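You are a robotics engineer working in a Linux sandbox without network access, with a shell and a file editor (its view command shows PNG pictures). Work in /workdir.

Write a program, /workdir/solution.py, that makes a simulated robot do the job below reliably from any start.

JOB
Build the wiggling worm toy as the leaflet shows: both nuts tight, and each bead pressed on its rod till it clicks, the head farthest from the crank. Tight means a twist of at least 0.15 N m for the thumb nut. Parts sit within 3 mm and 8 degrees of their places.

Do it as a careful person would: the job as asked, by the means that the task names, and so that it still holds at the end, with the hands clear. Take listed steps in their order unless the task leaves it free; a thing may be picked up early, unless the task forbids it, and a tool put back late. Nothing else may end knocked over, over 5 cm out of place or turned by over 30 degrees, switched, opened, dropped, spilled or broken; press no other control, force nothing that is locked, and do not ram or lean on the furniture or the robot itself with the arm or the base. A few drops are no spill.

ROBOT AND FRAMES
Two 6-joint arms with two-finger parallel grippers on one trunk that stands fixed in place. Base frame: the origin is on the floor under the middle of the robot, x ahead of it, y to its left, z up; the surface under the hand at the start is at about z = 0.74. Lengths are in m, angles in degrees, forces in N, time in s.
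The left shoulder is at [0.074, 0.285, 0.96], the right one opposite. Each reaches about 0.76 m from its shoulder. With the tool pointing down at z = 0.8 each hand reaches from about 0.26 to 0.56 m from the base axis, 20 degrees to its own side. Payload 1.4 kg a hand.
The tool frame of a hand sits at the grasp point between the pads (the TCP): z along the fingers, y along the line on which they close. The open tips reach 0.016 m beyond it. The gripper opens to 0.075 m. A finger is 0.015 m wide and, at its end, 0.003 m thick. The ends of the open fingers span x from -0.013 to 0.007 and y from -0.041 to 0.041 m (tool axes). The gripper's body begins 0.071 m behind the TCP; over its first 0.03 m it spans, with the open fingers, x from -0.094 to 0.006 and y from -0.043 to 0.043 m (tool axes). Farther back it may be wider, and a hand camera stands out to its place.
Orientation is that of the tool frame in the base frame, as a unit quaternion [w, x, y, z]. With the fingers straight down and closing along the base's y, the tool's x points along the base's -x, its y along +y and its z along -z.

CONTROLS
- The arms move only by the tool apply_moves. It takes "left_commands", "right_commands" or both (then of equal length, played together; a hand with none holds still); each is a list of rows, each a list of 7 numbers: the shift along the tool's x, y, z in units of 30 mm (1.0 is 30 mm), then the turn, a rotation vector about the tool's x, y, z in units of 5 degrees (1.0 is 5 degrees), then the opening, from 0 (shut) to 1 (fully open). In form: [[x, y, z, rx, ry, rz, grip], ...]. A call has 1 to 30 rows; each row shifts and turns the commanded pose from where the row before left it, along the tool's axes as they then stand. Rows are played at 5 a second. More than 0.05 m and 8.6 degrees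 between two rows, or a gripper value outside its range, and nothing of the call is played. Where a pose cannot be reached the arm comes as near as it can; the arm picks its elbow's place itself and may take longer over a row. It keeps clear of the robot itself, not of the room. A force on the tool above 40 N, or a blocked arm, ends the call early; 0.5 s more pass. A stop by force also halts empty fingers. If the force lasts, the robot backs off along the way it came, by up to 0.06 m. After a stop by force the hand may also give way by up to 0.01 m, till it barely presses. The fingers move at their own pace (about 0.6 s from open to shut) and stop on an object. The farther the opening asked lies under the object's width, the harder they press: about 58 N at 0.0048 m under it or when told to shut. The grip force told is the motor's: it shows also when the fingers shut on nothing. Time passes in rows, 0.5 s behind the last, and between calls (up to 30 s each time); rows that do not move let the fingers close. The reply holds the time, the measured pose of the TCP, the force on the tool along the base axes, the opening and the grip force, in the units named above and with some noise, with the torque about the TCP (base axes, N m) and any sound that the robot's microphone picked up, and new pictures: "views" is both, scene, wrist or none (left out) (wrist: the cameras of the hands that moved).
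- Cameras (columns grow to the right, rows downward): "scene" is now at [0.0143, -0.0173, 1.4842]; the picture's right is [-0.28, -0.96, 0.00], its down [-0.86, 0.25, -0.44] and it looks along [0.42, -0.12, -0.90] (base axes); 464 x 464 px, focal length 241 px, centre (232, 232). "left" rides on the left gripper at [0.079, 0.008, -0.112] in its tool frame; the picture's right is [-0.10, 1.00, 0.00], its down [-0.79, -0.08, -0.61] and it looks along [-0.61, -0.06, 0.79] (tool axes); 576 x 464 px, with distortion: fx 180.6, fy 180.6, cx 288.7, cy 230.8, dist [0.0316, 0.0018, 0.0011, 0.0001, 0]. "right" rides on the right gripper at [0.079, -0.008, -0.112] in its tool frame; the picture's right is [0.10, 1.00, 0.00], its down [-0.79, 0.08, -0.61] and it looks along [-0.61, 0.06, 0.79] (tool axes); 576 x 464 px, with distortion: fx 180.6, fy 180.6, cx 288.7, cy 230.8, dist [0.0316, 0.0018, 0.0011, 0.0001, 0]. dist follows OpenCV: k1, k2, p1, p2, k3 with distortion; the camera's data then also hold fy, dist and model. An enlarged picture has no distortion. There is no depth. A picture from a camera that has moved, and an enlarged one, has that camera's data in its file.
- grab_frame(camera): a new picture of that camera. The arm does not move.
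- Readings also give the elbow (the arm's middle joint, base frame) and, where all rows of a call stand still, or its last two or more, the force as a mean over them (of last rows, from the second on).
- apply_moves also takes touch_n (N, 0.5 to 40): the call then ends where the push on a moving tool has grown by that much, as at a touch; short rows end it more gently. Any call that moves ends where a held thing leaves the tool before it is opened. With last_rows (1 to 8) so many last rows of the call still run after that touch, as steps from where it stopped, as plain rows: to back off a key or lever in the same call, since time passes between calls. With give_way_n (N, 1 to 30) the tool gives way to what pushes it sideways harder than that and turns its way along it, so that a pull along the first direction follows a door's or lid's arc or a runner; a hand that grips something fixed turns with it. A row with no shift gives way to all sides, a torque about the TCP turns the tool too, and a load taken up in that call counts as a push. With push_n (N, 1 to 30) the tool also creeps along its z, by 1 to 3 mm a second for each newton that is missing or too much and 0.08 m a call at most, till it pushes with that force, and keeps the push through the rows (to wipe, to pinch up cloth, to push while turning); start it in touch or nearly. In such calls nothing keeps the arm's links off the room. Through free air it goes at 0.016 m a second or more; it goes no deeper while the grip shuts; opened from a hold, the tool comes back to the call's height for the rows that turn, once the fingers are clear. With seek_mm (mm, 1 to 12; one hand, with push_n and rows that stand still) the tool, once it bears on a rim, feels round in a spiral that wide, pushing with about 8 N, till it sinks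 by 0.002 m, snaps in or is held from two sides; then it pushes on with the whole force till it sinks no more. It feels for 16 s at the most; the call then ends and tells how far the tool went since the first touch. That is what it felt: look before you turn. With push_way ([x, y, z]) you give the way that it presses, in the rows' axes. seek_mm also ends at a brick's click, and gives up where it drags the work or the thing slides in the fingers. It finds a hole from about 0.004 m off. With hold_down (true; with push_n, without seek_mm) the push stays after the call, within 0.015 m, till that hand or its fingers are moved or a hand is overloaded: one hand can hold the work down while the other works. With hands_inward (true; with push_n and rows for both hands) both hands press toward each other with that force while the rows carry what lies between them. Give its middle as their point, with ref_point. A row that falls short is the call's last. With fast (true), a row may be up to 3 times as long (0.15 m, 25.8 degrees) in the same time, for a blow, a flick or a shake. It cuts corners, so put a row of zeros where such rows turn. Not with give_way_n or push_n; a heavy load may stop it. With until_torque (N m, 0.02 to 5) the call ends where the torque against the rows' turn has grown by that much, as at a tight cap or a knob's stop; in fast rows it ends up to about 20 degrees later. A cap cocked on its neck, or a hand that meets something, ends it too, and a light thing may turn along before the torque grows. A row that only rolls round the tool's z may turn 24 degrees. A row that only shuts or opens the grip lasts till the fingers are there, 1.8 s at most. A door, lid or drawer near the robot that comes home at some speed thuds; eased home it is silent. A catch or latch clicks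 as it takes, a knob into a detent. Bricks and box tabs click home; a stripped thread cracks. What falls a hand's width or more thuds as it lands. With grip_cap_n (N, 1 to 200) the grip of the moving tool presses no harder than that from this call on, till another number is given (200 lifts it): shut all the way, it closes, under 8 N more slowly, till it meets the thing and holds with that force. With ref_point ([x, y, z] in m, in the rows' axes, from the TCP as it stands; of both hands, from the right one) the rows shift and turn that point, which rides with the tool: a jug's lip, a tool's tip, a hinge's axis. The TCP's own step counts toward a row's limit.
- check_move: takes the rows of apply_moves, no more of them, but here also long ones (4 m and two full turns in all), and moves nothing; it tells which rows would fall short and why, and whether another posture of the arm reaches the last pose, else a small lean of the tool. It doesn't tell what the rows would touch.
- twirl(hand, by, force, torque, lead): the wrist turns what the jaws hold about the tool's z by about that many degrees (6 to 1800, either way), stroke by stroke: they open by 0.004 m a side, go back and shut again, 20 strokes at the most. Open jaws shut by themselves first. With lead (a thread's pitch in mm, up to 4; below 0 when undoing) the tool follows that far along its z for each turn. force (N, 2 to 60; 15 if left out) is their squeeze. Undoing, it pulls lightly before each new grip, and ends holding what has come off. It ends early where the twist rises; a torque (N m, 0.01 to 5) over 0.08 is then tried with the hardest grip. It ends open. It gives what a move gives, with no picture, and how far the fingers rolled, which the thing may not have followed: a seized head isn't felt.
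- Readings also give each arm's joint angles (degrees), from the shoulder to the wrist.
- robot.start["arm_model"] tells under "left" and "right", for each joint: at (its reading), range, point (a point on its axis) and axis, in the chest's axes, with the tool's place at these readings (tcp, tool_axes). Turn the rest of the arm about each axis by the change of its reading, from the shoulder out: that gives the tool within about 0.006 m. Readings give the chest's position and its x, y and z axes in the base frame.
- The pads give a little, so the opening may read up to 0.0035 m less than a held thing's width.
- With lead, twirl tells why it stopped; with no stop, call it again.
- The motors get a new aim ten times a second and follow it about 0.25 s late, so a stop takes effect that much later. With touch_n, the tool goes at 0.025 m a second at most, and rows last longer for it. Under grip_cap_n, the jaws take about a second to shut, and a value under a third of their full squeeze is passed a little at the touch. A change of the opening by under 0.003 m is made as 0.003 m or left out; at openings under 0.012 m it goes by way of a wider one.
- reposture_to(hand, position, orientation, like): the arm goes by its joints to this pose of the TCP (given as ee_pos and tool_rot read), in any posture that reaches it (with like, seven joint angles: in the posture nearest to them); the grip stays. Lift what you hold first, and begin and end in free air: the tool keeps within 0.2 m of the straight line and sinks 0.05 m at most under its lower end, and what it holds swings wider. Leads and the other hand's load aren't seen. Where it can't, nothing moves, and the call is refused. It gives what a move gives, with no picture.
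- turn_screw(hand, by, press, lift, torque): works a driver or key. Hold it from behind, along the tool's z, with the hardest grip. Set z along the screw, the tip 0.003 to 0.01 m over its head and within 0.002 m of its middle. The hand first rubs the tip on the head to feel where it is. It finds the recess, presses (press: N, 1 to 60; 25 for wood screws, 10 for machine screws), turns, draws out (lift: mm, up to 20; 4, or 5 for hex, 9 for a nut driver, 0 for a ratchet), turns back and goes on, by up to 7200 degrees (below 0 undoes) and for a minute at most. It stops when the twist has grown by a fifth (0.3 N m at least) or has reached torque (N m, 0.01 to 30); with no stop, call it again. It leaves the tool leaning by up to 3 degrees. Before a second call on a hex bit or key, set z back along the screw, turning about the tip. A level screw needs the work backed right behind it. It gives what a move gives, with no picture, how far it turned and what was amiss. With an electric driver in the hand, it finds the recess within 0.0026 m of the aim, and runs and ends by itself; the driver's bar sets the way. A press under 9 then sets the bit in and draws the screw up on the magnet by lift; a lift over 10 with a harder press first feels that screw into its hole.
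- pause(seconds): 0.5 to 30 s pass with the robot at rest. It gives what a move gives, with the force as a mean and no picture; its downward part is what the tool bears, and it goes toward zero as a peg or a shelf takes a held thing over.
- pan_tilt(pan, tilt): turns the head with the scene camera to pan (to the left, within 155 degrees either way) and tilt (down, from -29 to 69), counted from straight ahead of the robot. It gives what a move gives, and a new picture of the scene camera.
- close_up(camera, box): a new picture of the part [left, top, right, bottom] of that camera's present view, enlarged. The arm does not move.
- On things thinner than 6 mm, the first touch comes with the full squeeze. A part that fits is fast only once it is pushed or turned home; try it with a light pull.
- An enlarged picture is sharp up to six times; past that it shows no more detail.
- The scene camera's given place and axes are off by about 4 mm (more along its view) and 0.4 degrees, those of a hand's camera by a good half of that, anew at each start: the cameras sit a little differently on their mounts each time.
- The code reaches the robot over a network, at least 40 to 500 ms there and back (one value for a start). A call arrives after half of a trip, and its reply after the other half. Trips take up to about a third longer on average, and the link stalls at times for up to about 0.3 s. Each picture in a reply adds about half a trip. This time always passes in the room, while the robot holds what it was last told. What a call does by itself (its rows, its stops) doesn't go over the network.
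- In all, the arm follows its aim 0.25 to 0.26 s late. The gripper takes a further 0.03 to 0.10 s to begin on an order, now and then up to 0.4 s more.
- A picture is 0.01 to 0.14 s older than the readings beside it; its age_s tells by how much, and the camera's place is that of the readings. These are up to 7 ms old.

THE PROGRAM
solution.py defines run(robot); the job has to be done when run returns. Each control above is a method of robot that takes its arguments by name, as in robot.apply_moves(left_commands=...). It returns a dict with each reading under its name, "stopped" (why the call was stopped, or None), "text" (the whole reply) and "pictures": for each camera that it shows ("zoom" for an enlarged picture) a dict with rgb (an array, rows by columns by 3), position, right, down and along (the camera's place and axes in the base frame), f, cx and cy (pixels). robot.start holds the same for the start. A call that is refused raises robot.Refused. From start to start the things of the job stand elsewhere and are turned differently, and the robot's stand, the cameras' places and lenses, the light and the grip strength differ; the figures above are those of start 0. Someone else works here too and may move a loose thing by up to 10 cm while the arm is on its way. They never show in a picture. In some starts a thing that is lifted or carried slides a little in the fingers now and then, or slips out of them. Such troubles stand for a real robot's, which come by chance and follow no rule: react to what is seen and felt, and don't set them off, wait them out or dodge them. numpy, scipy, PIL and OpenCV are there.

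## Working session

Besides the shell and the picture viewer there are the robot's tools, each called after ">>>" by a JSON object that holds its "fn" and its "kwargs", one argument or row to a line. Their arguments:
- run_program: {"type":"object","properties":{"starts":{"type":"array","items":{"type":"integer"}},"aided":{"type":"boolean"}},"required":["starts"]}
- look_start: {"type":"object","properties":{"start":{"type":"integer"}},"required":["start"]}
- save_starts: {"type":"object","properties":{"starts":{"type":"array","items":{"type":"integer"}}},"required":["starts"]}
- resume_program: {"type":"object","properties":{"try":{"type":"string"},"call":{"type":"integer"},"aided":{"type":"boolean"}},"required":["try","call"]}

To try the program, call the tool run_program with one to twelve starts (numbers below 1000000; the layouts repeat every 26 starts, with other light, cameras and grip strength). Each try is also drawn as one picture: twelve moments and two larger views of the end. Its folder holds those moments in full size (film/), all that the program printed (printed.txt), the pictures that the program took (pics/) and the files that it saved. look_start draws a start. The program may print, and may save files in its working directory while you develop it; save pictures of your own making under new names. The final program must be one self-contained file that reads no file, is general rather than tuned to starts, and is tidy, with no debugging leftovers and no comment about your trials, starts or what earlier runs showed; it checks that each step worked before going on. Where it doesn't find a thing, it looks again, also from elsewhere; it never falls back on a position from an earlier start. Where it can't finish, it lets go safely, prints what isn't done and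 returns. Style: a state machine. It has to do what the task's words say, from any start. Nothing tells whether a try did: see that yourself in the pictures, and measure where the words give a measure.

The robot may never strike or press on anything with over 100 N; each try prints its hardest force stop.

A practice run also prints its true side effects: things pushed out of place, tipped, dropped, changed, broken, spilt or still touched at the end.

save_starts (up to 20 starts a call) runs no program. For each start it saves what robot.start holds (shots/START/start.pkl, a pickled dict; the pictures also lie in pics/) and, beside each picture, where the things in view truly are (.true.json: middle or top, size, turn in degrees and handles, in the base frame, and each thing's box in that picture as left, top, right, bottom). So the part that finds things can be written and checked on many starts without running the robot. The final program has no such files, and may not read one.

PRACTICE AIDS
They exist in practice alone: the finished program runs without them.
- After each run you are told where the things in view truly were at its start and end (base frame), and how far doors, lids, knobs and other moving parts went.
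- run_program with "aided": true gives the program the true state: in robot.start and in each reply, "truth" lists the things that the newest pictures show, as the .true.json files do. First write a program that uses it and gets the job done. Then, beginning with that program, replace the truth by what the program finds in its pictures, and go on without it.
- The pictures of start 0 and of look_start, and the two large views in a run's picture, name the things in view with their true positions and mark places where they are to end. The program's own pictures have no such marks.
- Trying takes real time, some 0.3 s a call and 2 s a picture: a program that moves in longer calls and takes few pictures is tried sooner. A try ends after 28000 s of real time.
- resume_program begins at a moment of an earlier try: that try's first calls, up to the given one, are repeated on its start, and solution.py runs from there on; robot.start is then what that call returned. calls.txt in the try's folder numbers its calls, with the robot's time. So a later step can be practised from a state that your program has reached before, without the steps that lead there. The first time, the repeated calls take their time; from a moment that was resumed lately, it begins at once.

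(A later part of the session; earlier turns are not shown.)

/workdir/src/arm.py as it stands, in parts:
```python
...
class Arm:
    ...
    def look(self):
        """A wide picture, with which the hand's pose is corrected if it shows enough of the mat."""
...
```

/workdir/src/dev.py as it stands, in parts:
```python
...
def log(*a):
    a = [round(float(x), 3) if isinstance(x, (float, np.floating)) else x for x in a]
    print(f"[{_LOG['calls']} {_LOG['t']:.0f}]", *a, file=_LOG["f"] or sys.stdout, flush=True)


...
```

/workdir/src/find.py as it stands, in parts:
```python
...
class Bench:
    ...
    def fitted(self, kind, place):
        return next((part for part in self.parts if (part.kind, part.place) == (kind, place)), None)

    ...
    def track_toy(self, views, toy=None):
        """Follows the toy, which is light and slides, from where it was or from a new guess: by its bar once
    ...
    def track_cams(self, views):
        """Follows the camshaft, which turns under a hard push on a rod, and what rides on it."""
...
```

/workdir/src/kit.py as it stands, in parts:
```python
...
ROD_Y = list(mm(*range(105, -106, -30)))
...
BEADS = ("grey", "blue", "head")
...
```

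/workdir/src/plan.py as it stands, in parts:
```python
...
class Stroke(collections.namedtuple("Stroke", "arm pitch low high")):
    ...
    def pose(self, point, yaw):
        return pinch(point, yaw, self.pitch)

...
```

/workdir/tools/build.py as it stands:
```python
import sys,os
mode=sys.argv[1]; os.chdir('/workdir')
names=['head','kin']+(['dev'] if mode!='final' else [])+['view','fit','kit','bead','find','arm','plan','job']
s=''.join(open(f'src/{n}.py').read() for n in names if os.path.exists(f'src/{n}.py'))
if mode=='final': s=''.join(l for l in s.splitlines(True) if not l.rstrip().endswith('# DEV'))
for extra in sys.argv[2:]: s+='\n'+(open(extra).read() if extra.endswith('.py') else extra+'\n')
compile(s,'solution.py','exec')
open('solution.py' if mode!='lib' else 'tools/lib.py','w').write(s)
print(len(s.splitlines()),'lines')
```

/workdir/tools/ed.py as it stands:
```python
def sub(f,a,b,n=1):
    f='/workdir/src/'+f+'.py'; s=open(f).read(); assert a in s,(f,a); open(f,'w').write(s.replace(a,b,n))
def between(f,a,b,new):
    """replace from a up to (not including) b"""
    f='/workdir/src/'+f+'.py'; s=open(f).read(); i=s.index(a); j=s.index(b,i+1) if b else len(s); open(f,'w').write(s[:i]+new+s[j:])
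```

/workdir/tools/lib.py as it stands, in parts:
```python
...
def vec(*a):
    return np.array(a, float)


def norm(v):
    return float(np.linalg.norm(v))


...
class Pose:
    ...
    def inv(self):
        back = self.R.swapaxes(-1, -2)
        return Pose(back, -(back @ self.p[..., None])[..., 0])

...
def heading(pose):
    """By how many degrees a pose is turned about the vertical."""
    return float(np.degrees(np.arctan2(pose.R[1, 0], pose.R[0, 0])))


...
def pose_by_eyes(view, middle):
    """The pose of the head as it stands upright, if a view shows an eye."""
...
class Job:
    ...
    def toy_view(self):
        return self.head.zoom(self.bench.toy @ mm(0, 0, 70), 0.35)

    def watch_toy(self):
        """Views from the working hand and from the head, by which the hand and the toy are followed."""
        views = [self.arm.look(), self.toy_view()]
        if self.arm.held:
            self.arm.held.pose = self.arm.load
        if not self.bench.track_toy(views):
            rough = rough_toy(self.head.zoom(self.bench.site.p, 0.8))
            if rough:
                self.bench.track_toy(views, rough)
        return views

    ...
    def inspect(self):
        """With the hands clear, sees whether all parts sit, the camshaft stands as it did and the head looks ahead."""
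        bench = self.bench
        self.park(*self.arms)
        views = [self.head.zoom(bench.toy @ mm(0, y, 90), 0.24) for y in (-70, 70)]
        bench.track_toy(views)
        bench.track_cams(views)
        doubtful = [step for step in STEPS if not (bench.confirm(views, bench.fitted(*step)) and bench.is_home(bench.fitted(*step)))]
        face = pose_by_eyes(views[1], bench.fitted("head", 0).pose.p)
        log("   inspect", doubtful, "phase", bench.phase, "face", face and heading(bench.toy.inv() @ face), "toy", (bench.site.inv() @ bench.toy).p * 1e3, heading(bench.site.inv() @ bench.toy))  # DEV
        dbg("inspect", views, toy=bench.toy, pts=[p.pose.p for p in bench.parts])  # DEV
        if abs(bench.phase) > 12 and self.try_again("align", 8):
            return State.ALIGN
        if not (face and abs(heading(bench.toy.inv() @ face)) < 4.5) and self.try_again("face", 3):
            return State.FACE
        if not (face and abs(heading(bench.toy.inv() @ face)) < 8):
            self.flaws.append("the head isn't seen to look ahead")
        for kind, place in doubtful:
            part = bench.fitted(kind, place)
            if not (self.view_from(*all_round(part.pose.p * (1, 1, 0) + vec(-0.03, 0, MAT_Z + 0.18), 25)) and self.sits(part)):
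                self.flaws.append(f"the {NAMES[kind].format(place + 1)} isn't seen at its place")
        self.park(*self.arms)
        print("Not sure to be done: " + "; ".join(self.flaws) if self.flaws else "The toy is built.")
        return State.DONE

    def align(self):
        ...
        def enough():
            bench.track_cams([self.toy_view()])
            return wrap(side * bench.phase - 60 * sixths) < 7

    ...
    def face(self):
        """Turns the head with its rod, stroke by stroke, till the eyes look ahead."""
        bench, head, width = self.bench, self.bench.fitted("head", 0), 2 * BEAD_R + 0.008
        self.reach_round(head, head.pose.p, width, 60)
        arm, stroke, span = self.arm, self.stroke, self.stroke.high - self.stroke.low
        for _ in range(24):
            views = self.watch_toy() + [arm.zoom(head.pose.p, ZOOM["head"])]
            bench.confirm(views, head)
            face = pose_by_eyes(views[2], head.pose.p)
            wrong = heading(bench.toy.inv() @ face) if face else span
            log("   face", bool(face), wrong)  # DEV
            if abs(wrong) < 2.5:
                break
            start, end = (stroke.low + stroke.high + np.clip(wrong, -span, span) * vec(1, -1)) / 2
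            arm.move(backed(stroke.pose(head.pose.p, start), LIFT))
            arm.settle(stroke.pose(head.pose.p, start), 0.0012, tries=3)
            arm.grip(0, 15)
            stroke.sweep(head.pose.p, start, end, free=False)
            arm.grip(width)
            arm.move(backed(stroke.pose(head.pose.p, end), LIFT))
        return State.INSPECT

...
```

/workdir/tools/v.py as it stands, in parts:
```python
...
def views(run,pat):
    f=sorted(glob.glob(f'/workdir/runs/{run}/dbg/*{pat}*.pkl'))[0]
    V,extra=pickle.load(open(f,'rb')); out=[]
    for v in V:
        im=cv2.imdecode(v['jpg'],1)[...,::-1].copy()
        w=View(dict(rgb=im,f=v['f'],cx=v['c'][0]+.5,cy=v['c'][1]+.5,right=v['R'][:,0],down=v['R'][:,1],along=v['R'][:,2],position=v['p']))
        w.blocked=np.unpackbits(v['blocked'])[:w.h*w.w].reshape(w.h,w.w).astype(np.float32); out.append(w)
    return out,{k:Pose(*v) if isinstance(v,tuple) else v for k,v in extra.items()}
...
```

```bash
cd /workdir; tools/lg 026_start12 " look | toy |in hand| marks|seen rod|seen nut|hole" 170 | head -190
```

```text
[1066 0] CHOOSE [('blue', 2)]
[1066 0] APPROACH 
[1066 0] plan right 0.939 at [112.49 -242.3 13.09] [-1. 52. 80. 18. 88. 2.] pitch [28. -0.] 
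[1069 1772] seen blue [-0.93 -0.69 0.] [0. 0. 0.] 0.861 124 sw 0.47
[1069 1772] TAKE 
[1074 1780] gripped 26.9 [0.15 -0.01 -1.23] 57.3
[1077 1782] INSERT 
[1088 1799] hover [-0.91 0.15 21.01]
[1089 1801] miss [-1.09 -0.01 11.22] entry 16.5
[1090 1803] miss [-0.57 0.2 4.87] entry 16.5
[1091 1804] miss [-1.03 0.14 3.38] entry 16.5
[1092 1806] miss [-0.88 0.16 2.87] entry 16.5
[1093 1808] miss [-0.95 0.78 2.86] entry 16.5
[1093 1808] miss [-0.95 0.78 2.86] entry 16.5
[1096 1808] miss [-0.46 0.62 3.14] entry 16.5
[1096 1808] RELEASE 
[1101 1813] seen blue [0.37 1.19 1.29] [0. 0. 0.] 0.701 115 sw 0.721
[1101 1813] placed blue 2 [0.28 1.21 2.29] 0.0
[1101 1813] CHOOSE [('blue', 2)]
[1101 1813] PRESS 
[1101 1813] press right [33. 43. 61. 46. 90. 6.] pitch [28. 0.]
[1105 1819] seen blue [0.11 0.31 -1.07] [0. 0. 0.] 0.714 152 sw 0.093
[1105 1819] placed blue 2 [0.37 1.53 1.22] 0.0
[1113 1833] TEXT heard: snap
[1113 1833] pressed 16 [5.24 0.93 -10.61] [0.9 1. 13.8] snap
[1117 1837] cams -6.758 0.778 56 [0.98]
[1120 1837] seen blue [-3.12 -3.23 -1.46] [0. 0. 0.] 0.832 163 sw -0.116
[1120 1837] placed blue 2 [-2.51 -1.92 -0.24] 0.0
[1120 1837] CHOOSE [('blue', 4)]
[1120 1837] APPROACH 
[1120 1837] plan right 1.165 at [-151.36 -351.38 11.63] [-21. 13. 147. -3. 86. -2.] pitch [22. 0.] 
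[1123 1848] seen blue [-0.05 -0.22 0.] [0. 0. 0.] 0.889 128 sw 1.158
[1123 1848] TAKE 
[1128 1856] gripped 26.9 [-0.71 -0.12 -0.22] 56.9
[1131 1859] INSERT 
[1142 1877] hover [0.14 -0.74 19.1]
[1143 1879] miss [-1.32 -0.51 12.93] entry 16.5
[1144 1880] miss [-0.45 -0.91 3.13] entry 16.5
[1145 1882] miss [-0.3 0.33 0.5] entry 16.5
[1145 1882] miss [-0.3 0.33 0.5] entry 16.5
[1148 1882] miss [-0.74 -0.78 2.08] entry 16.5
[1148 1882] RELEASE 
[1153 1888] seen blue [-0.33 0.15 0.94] [0. 0. 0.] 0.803 126 sw -0.469
[1153 1888] placed blue 4 [-0.34 0.12 1.94] 0.0
[1153 1888] CHOOSE [('blue', 4)]
[1153 1888] PRESS 
[1153 1888] press right [27. 40. 64. 51. 88. 1.] pitch [22. -0.]
[1157 1893] seen blue [-0.63 -0.25 0.13] [0. 0. 0.] 0.781 164 sw 0.077
[1157 1893] placed blue 4 [-0.95 -0.17 2.07] 0.0
[1165 1908] TEXT heard: snap
[1165 1908] pressed 16 [-3.1 -1.59 -7.11] [-0.3 -0.1 16.2] snap
[1169 1912] cams -9.667 0.8 72 [0.95]
[1172 1912] seen blue [-0.11 0.98 -1.13] [0. 0. 0.] 0.829 179 sw 0.357
[1172 1912] placed blue 4 [-1.13 0.8 0.93] 0.0
[1172 1912] CHOOSE [('blue', 6)]
[1172 1912] APPROACH 
[1172 1912] plan right 1.693 at [202.62 -294.3 12.77] [-7. 70. 47. 27. 85. -3.] pitch [34. -0.] 
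[1175 1920] seen blue [-1.22 -0.2 0.] [0. 0. 0.] 0.771 111 sw 0.749
[1175 1920] TAKE 
[1182 1932] gripped 26.5 [-0.19 -0.19 -1.8] 56.8
[1185 1934] INSERT 
[1194 1949] hover [-0.63 -0.71 18.34]
[1195 1951] miss [0.2 -0.12 11.74] entry 16.5
[1196 1953] miss [1.15 0.18 1.31] entry 16.5
[1196 1953] miss [1.15 0.18 1.31] entry 16.5
[1199 1953] miss [0.8 2.43 0.96] entry 16.5
[1199 1953] RELEASE 
[1204 1959] seen blue [0.86 1.21 0.65] [0. 0. 0.] 0.901 118 sw 0.855
[1204 1959] placed blue 6 [0.77 1.27 1.65] 0.0
[1204 1959] CHOOSE [('blue', 6)]
[1204 1959] PRESS 
[1204 1959] press right [21. 33. 74. 49. 86. -5.] pitch [22. -0.]
[1208 1966] seen blue [-3.86 -0.72 0.2] [0. 0. 0.] 0.796 156 sw 0.613
[1208 1966] placed blue 6 [-3.03 0.27 1.85] 0.0
[1214 1977] TEXT heard: snap
[1214 1977] pressed 12 [-4.35 -2.74 -5.06] [0.6 -0.6 12.4] snap
[1218 1981] cams -9.177 0.744 67 [1.11]
[1221 1981] seen blue [1.19 -0.23 -1.59] [0. 0. 0.] 0.792 152 sw 0.376
[1221 1981] placed blue 6 [-1.82 0.14 0.26] 0.0
[1221 1981] CHOOSE [('head', 0)]
[1221 1981] APPROACH 
[1221 1981] plan right 1.31 at [94.77 -328.02 12.18] [-10. 45. 96. 3. 92. 7.] pitch [34. -0.] 
[1224 1990] seen head [-0.22 -0.41 0.] [0. 0. 0.] 0.75 108 sw 0.957
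[1224 1990] TAKE 
[1230 2000] gripped 26.9 [-0.19 0.51 -0.82] 57.1
[1233 2002] INSERT 
[1242 2017] hover [-0.27 -0.16 20.74]
[1243 2019] miss [1.08 0.02 14.72] entry 16.5
[1245 2022] miss [-0.51 1.74 13.8] entry 16.5
[1246 2024] miss [-0.07 0.64 5.41] entry 16.5
[1247 2026] miss [0.48 1.99 1.38] entry 16.5
[1247 2026] miss [0.48 1.99 1.38] entry 16.5
[1250 2026] miss [0.16 2.66 1.68] entry 16.5
[1250 2026] RELEASE 
[1255 2031] seen head [0.72 1.16 0.43] [0. 0. 0.] 0.796 121 sw 0.311
[1255 2031] placed head 0 [0.63 1.21 1.43] 0.0
[1255 2031] CHOOSE [('head', 0)]
[1255 2031] PRESS 
[1255 2031] press right [37. 47. 54. 43. 84. -3.] pitch [34. -0.]
[1259 2036] seen head [0.33 0.29 -0.16] [0. 0. 0.] 0.778 133 sw 0.702
[1259 2036] placed head 0 [0.94 1.53 1.27] 0.0
[1266 2049] TEXT heard: snap
[1266 2049] pressed 12 [-0.11 -1. -6.7] [1.7 0.7 12.6] snap
[1270 2053] cams -11.747 0.593 32 [1.42]
[1273 2053] seen head [0.43 -1.2 -1.45] [0. 0. 0.] 0.67 122 sw 1.788
[1273 2053] placed head 0 [1.46 0.36 -0.18] 0.0
[1273 2053] CHOOSE []
[1273 2053] INSPECT 
[1276 2063] cams 20.382 0.6 36 [1.54]
[1276 2063] seen card [0.19 -0.07 0.45] [0.04 -0.92 0.2] 0.965 328 sw 0.003
[1276 2063] placed card 0 [0.21 0.47 -0.09] 0.703
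[1276 2063] seen bar [0.19 -0.05 -0.16] [-0.04 -0.44 0.01] 0.574 257 sw 0.0
[1276 2063] placed bar 0 [0.2 -0.03 -0.16] 0.445
[1276 2063] placed nut 0 [-1.05 0.45 1.14] 0.0
[1276 2063] placed nut 1 [-0.87 0.56 1.2] 0.0
[1276 2063] placed rod 7 [0.66 0.07 -0.01] 2.021
[1276 2063] placed rod 6 [0.87 0.03 -0.02] 2.015
[1276 2063] placed rod 5 [-0.93 -0.24 -0.02] 2.361
[1276 2063] placed rod 4 [0.6 0.9 -0.03] 3.14
[1276 2063] placed rod 3 [0.01 -0.05 -0.] 0.496
[1276 2063] placed rod 2 [0.53 -0.81 -0.03] 3.601
[1276 2063] placed rod 1 [-0.86 0.42 -0.02] 2.748
[1276 2063] placed rod 0 [0.93 -0.35 -0.02] 2.106
[1276 2063] seen grey [0.29 0.04 0.75] [0. 0. 0.] 0.8 88 sw 0.903
[1276 2063] placed grey 1 [2.31 0.86 1.12] 0.0
[1276 2063] seen grey [0. -0.69 0.36] [0. 0. 0.] 0.771 111 sw 0.579
[1276 2063] placed grey 3 [-2.65 0.22 1.11] 0.0
[1276 2063] seen grey [0.02 3.51 -0.1] [0. 0. 0.] 0.847 122 sw 0.751
[1276 2063] placed grey 5 [-2.6 0. -0.95] 0.0
[1276 2063] seen grey [-2.73 -1.78 -0.76] [0. 0. 0.] 0.931 67 sw 1.651
[1276 2063] placed grey 7 [-1.77 0.51 1.12] 0.0
[1276 2063] seen blue [2.6 -1.15 2.39] [0. 0. 0.] 0.831 118 sw 0.514
[1276 2063] placed blue 2 [1.76 0.17 2.41] 0.0
[1276 2063] seen blue [-0.28 2.08 -0.8] [0. 0. 0.] 0.826 114 sw -0.67
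[1276 2063] placed blue 4 [-0.55 0.01 0.01] 0.0
[1276 2063] seen blue [0.54 -0.56 0.95] [0. 0. 0.] 0.87 87 sw 0.71
[1276 2063] placed blue 6 [-1.56 -0.18 1.32] 0.0
[1276 2063] seen head [-0.1 -0.66 -0.42] [0. 0. 0.] 0.841 58 sw -0.493
[1276 2063] placed head 0 [1.09 0.38 -0.71] 0.0
[1276 2063] eyes 0.972
[1276 2063] ALIGN 
[1276 2063] press right [29. 42. 61. 56. 99. 31.] pitch [22. -0.]
[1280 2073] seen blue [0.61 -0.03 -1.76] [0. 0. 0.] 0.845 120 sw -0.227
[1280 2073] placed blue 4 [0.06 0.02 -1.75] 0.0
[1286 2083] cams -8.503 0.929 39 [1.42]
[1286 2083] pressed 4 [-1.29 -0.5 -1.28] [2.3 1.1 2.8] 
[1290 2087] cams -9.277 0.833 75 [0.84]
[1293 2087] seen blue [0.63 0.55 2.04] [0. 0. 0.] 0.807 113 sw 0.153
[1293 2087] placed blue 4 [0.65 0.61 0.28] 0.0
[1293 2087] INSPECT 
[1296 2097] cams -9.768 0.486 35 [1.4]
[1296 2097] seen card [-0.06 -0.27 -0.32] [-0.2 0.38 -0.1] 0.962 279 sw -0.002
[1296 2097] placed card 0 [0.17 0.19 -0.41] 0.357
[1296 2097] seen bar [0.07 0.05 -0.12] [-0.28 0.09 -0.19] 0.572 255 sw -0.003
[1296 2097] placed bar 0 [0.26 0.02 -0.28] 0.474
[1296 2097] placed nut 0 [-1.36 0.23 1.53] 0.0
[1296 2097] placed nut 1 [-1.15 0.59 1.65] 0.0
[1296 2097] placed rod 7 [-0.27 0.25 -0.] 1.209
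[1296 2097] placed rod 6 [-0.23 0.15 -0.] 0.662
[1296 2097] placed rod 5 [0.04 -0.48 -0.01] 1.463
[1296 2097] placed rod 4 [-0.57 0.83 -0.03] 3.71
[1296 2097] placed rod 3 [-0. 0.16 -0.] 0.043
[1296 2097] placed rod 2 [0.6 -0.74 -0.03] 3.13
[1296 2097] placed rod 1 [-0.96 0.38 -0.03] 2.896
[1296 2097] placed rod 0 [0.19 -0.57 -0.] 0.743
[1296 2097] seen grey [-1.89 -0.42 -1.06] [0. 0. 0.] 0.839 94 sw 0.866
[1296 2097] placed grey 1 [0.59 0.16 0.07] 0.0
[1296 2097] seen grey [0.09 0.58 0.23] [0. 0. 0.] 0.78 103 sw 0.335
[1296 2097] placed grey 3 [-2.55 0.2 1.34] 0.0
[1296 2097] seen grey [1.1 -0.41 1.41] [0. 0. 0.] 0.854 123 sw 0.849
[1296 2097] placed grey 5 [-4.17 0.43 0.42] 0.0
[1296 2097] seen grey [-1.91 0.36 -0.79] [0. 0. 0.] 0.944 68 sw 1.416
[1296 2097] placed grey 7 [-0.92 0.14 0.31] 0.0
[1296 2097] seen blue [-1.05 0.48 -0.86] [0. 0. 0.] 0.864 121 sw -0.014
[1296 2097] placed blue 2 [0.62 0.08 1.53] 0.0
[1296 2097] seen blue [0.61 -0.17 0.14] [0. 0. 0.] 0.826 114 sw -0.664
[1296 2097] placed blue 4 [5.39 0.15 0.45] 0.0
[1296 2097] seen blue [-0.11 0.04 0.04] [0. 0. 0.] 0.88 88 sw 0.234
[1296 2097] placed blue 6 [1.29 -0.42 1.33] 0.0
[1296 2097] seen head [-0.03 0.02 -0.15] [0. 0. 0.] 0.861 62 sw -0.231
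[1296 2097] placed head 0 [3.11 0.8 -0.9] 0.0
[1296 2097] eyes 0.995
[1296 2097] FACE 
[1296 2097] stroke right (40, 50, 80)
[1300 2108] seen head [-0.48 0.15 1.01] [0. 0. 0.] 0.91 131 sw 0.167
[1300 2108] eyes 0.0
[1300 2108] face False 30
[1310 2122] seen head [1.13 0.49 -0.35] [0. 0. 0.] 0.855 118 sw 1.044
[1310 2122] eyes 0.0
[1310 2122] face False 30
```

```bash
cd /workdir; grep -E " face| inspect|FACE| eyes|END" runs/026_start12/log.txt | cut -c1-150 | paste - - ; stat -c '%y' runs/026_start12/ck/1066.pkl; python3 tools/show.py 026_start12 inspect k=2 n=4 c=2 s=1.3 m=0
```

```text
[1276 2063]    eyes 0.972	[1276 2063]    inspect [] phase 20.382 face -31.257 toy [-8.55  9.02  0.  ] -4.697
[1296 2097]    eyes 0.995	[1296 2097]    inspect [] phase -9.768 face -31.062 toy [-8.54  9.13  0.  ] -4.72
[1296 2097] FACE 	[1300 2108]    eyes 0.0
[1300 2108]    face False 30	[1310 2122]    eyes 0.0
[1310 2122]    face False 30	[1321 2138]    eyes 0.0
[1321 2138]    face False 30	[1331 2154]    eyes 0.0
[1331 2154]    face False 30	[1341 2169]    eyes 0.0
[1341 2169]    face False 30	[1350 2183]    eyes 0.075
[1350 2183]    face False 30	[1359 2197]    eyes 0.46
[1359 2197]    face True 148.041	[1369 2213]    eyes 0.6
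[1369 2213]    face True 116.779	[1380 2229]    eyes 1.185
[1380 2229]    face True 86.363	[1391 2246]    eyes 1.356
[1391 2246]    face True 56.16	[1400 2261]    eyes 1.261
[1400 2261]    face True 26.176	[1410 2276]    eyes 0.692
[1410 2276]    face True 0.196	[1413 2285]    eyes 1.168
[1413 2285]    inspect [] phase -9.805 face 1.722 toy [-8.53  8.9   0.  ] -4.728	[1413 2285] END [] cpu 25.356
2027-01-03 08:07:14.087501518 +0000
6
```

View /workdir/v/a.png

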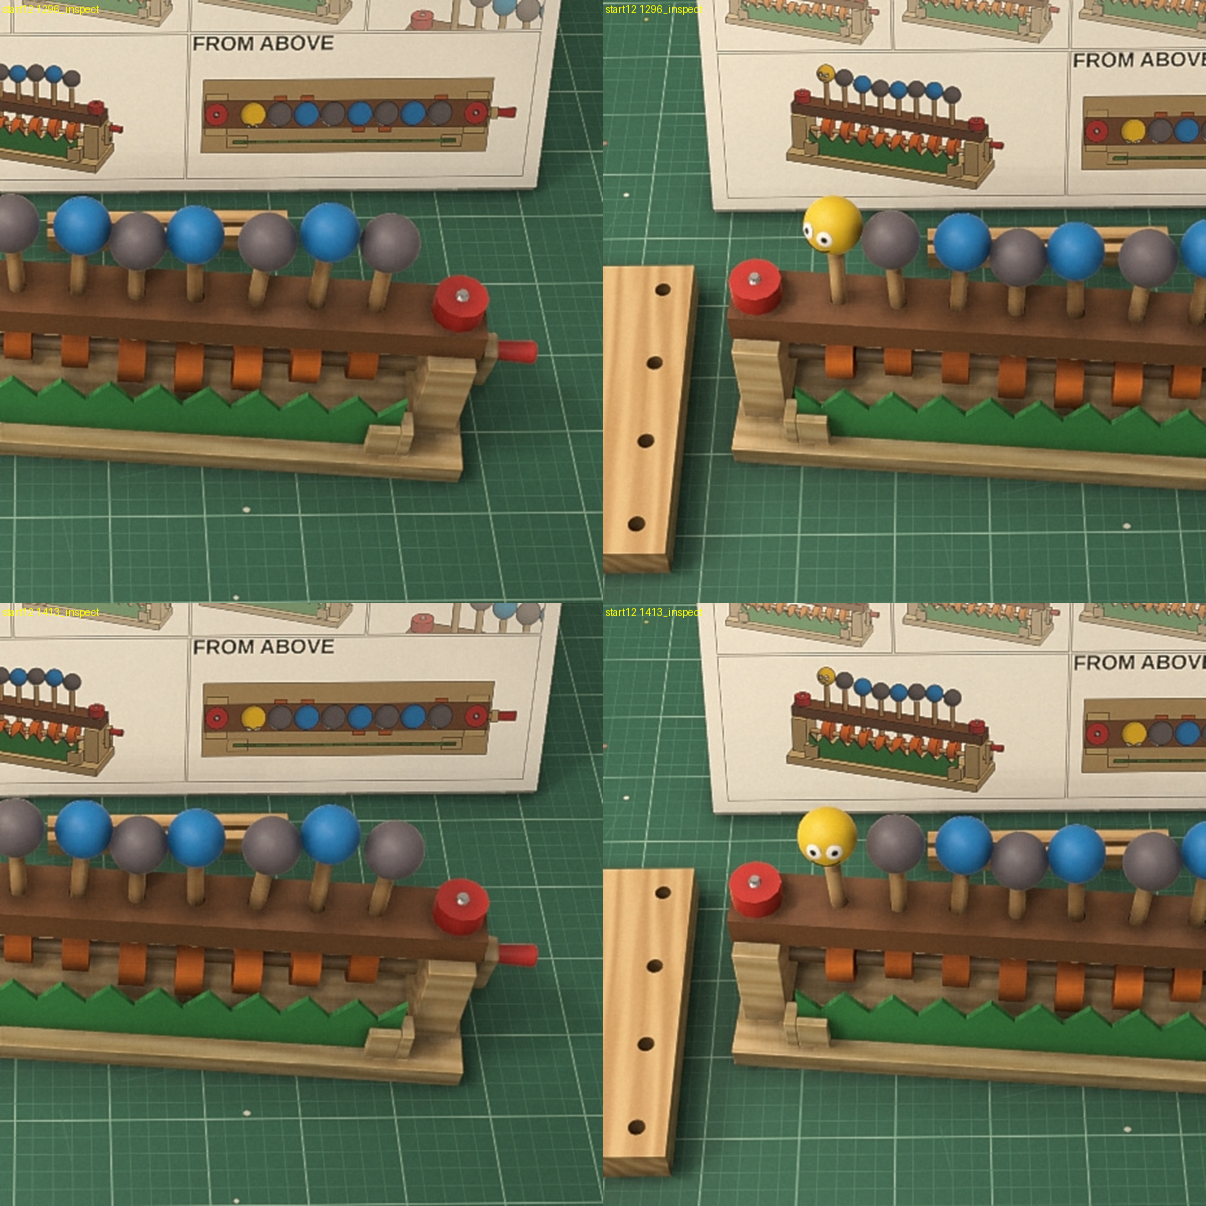

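```bash
cd /workdir/tools && python3 - <<'E'
from ed import *
sub('job','''        bench.track_toy(views)
        bench.track_cams(views)
        doubtful''','''        bench.track_toy(views)
        doubtful''')
sub('job','''        face = pose_by_eyes(views[1], bench.fitted("head", 0).pose.p)
''','''        face = pose_by_eyes(views[1], bench.fitted("head", 0).pose.p)
        self.gaze = heading(bench.toy.inv() @ face) if face else 180
''')
sub('job','''"face", face and heading(bench.toy.inv() @ face),''','''"face", self.gaze, "sway", vec(*(norm((bench.toy.inv() @ p.pose.p)[:2] - (0, ROD_Y[p.place])) * 1e3 for p in bench.parts if p.kind in BEADS and p.place is not None)),''')
sub('job','if not (face and abs(heading(bench.toy.inv() @ face)) < 4.5) and','if abs(self.gaze) > 4.5 and')
sub('job','if not (face and abs(heading(bench.toy.inv() @ face)) < 8):','if abs(self.gaze) > 8:')
sub('job','bench.track_cams([self.toy_view()])','bench.track_cams([self.arm.look(), self.toy_view()])')
sub('job','''            wrong = heading(bench.toy.inv() @ face) if face else span
            log("   face", bool(face), wrong)  # DEV
            if abs(wrong) < 2.5:
                break
            start, end = (stroke.low + stroke.high + np.clip(wrong, -span, span) * vec(1, -1)) / 2
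''','''            self.gaze = heading(bench.toy.inv() @ face) if face else self.gaze
            log("   face", bool(face), self.gaze)  # DEV
            if abs(self.gaze) < 2.5:
                break
            start, end = (stroke.low + stroke.high + np.clip(self.gaze, -span, span) * vec(1, -1)) / 2
            self.gaze += end - start
''')
E
cd ..
python3 tools/build.py dev; (for i in $(seq 1 120); do free -m | sed -n 2p; sleep 30; done > /tmp/mem.txt 2>&1 &)
```

```text
2311 lines
```

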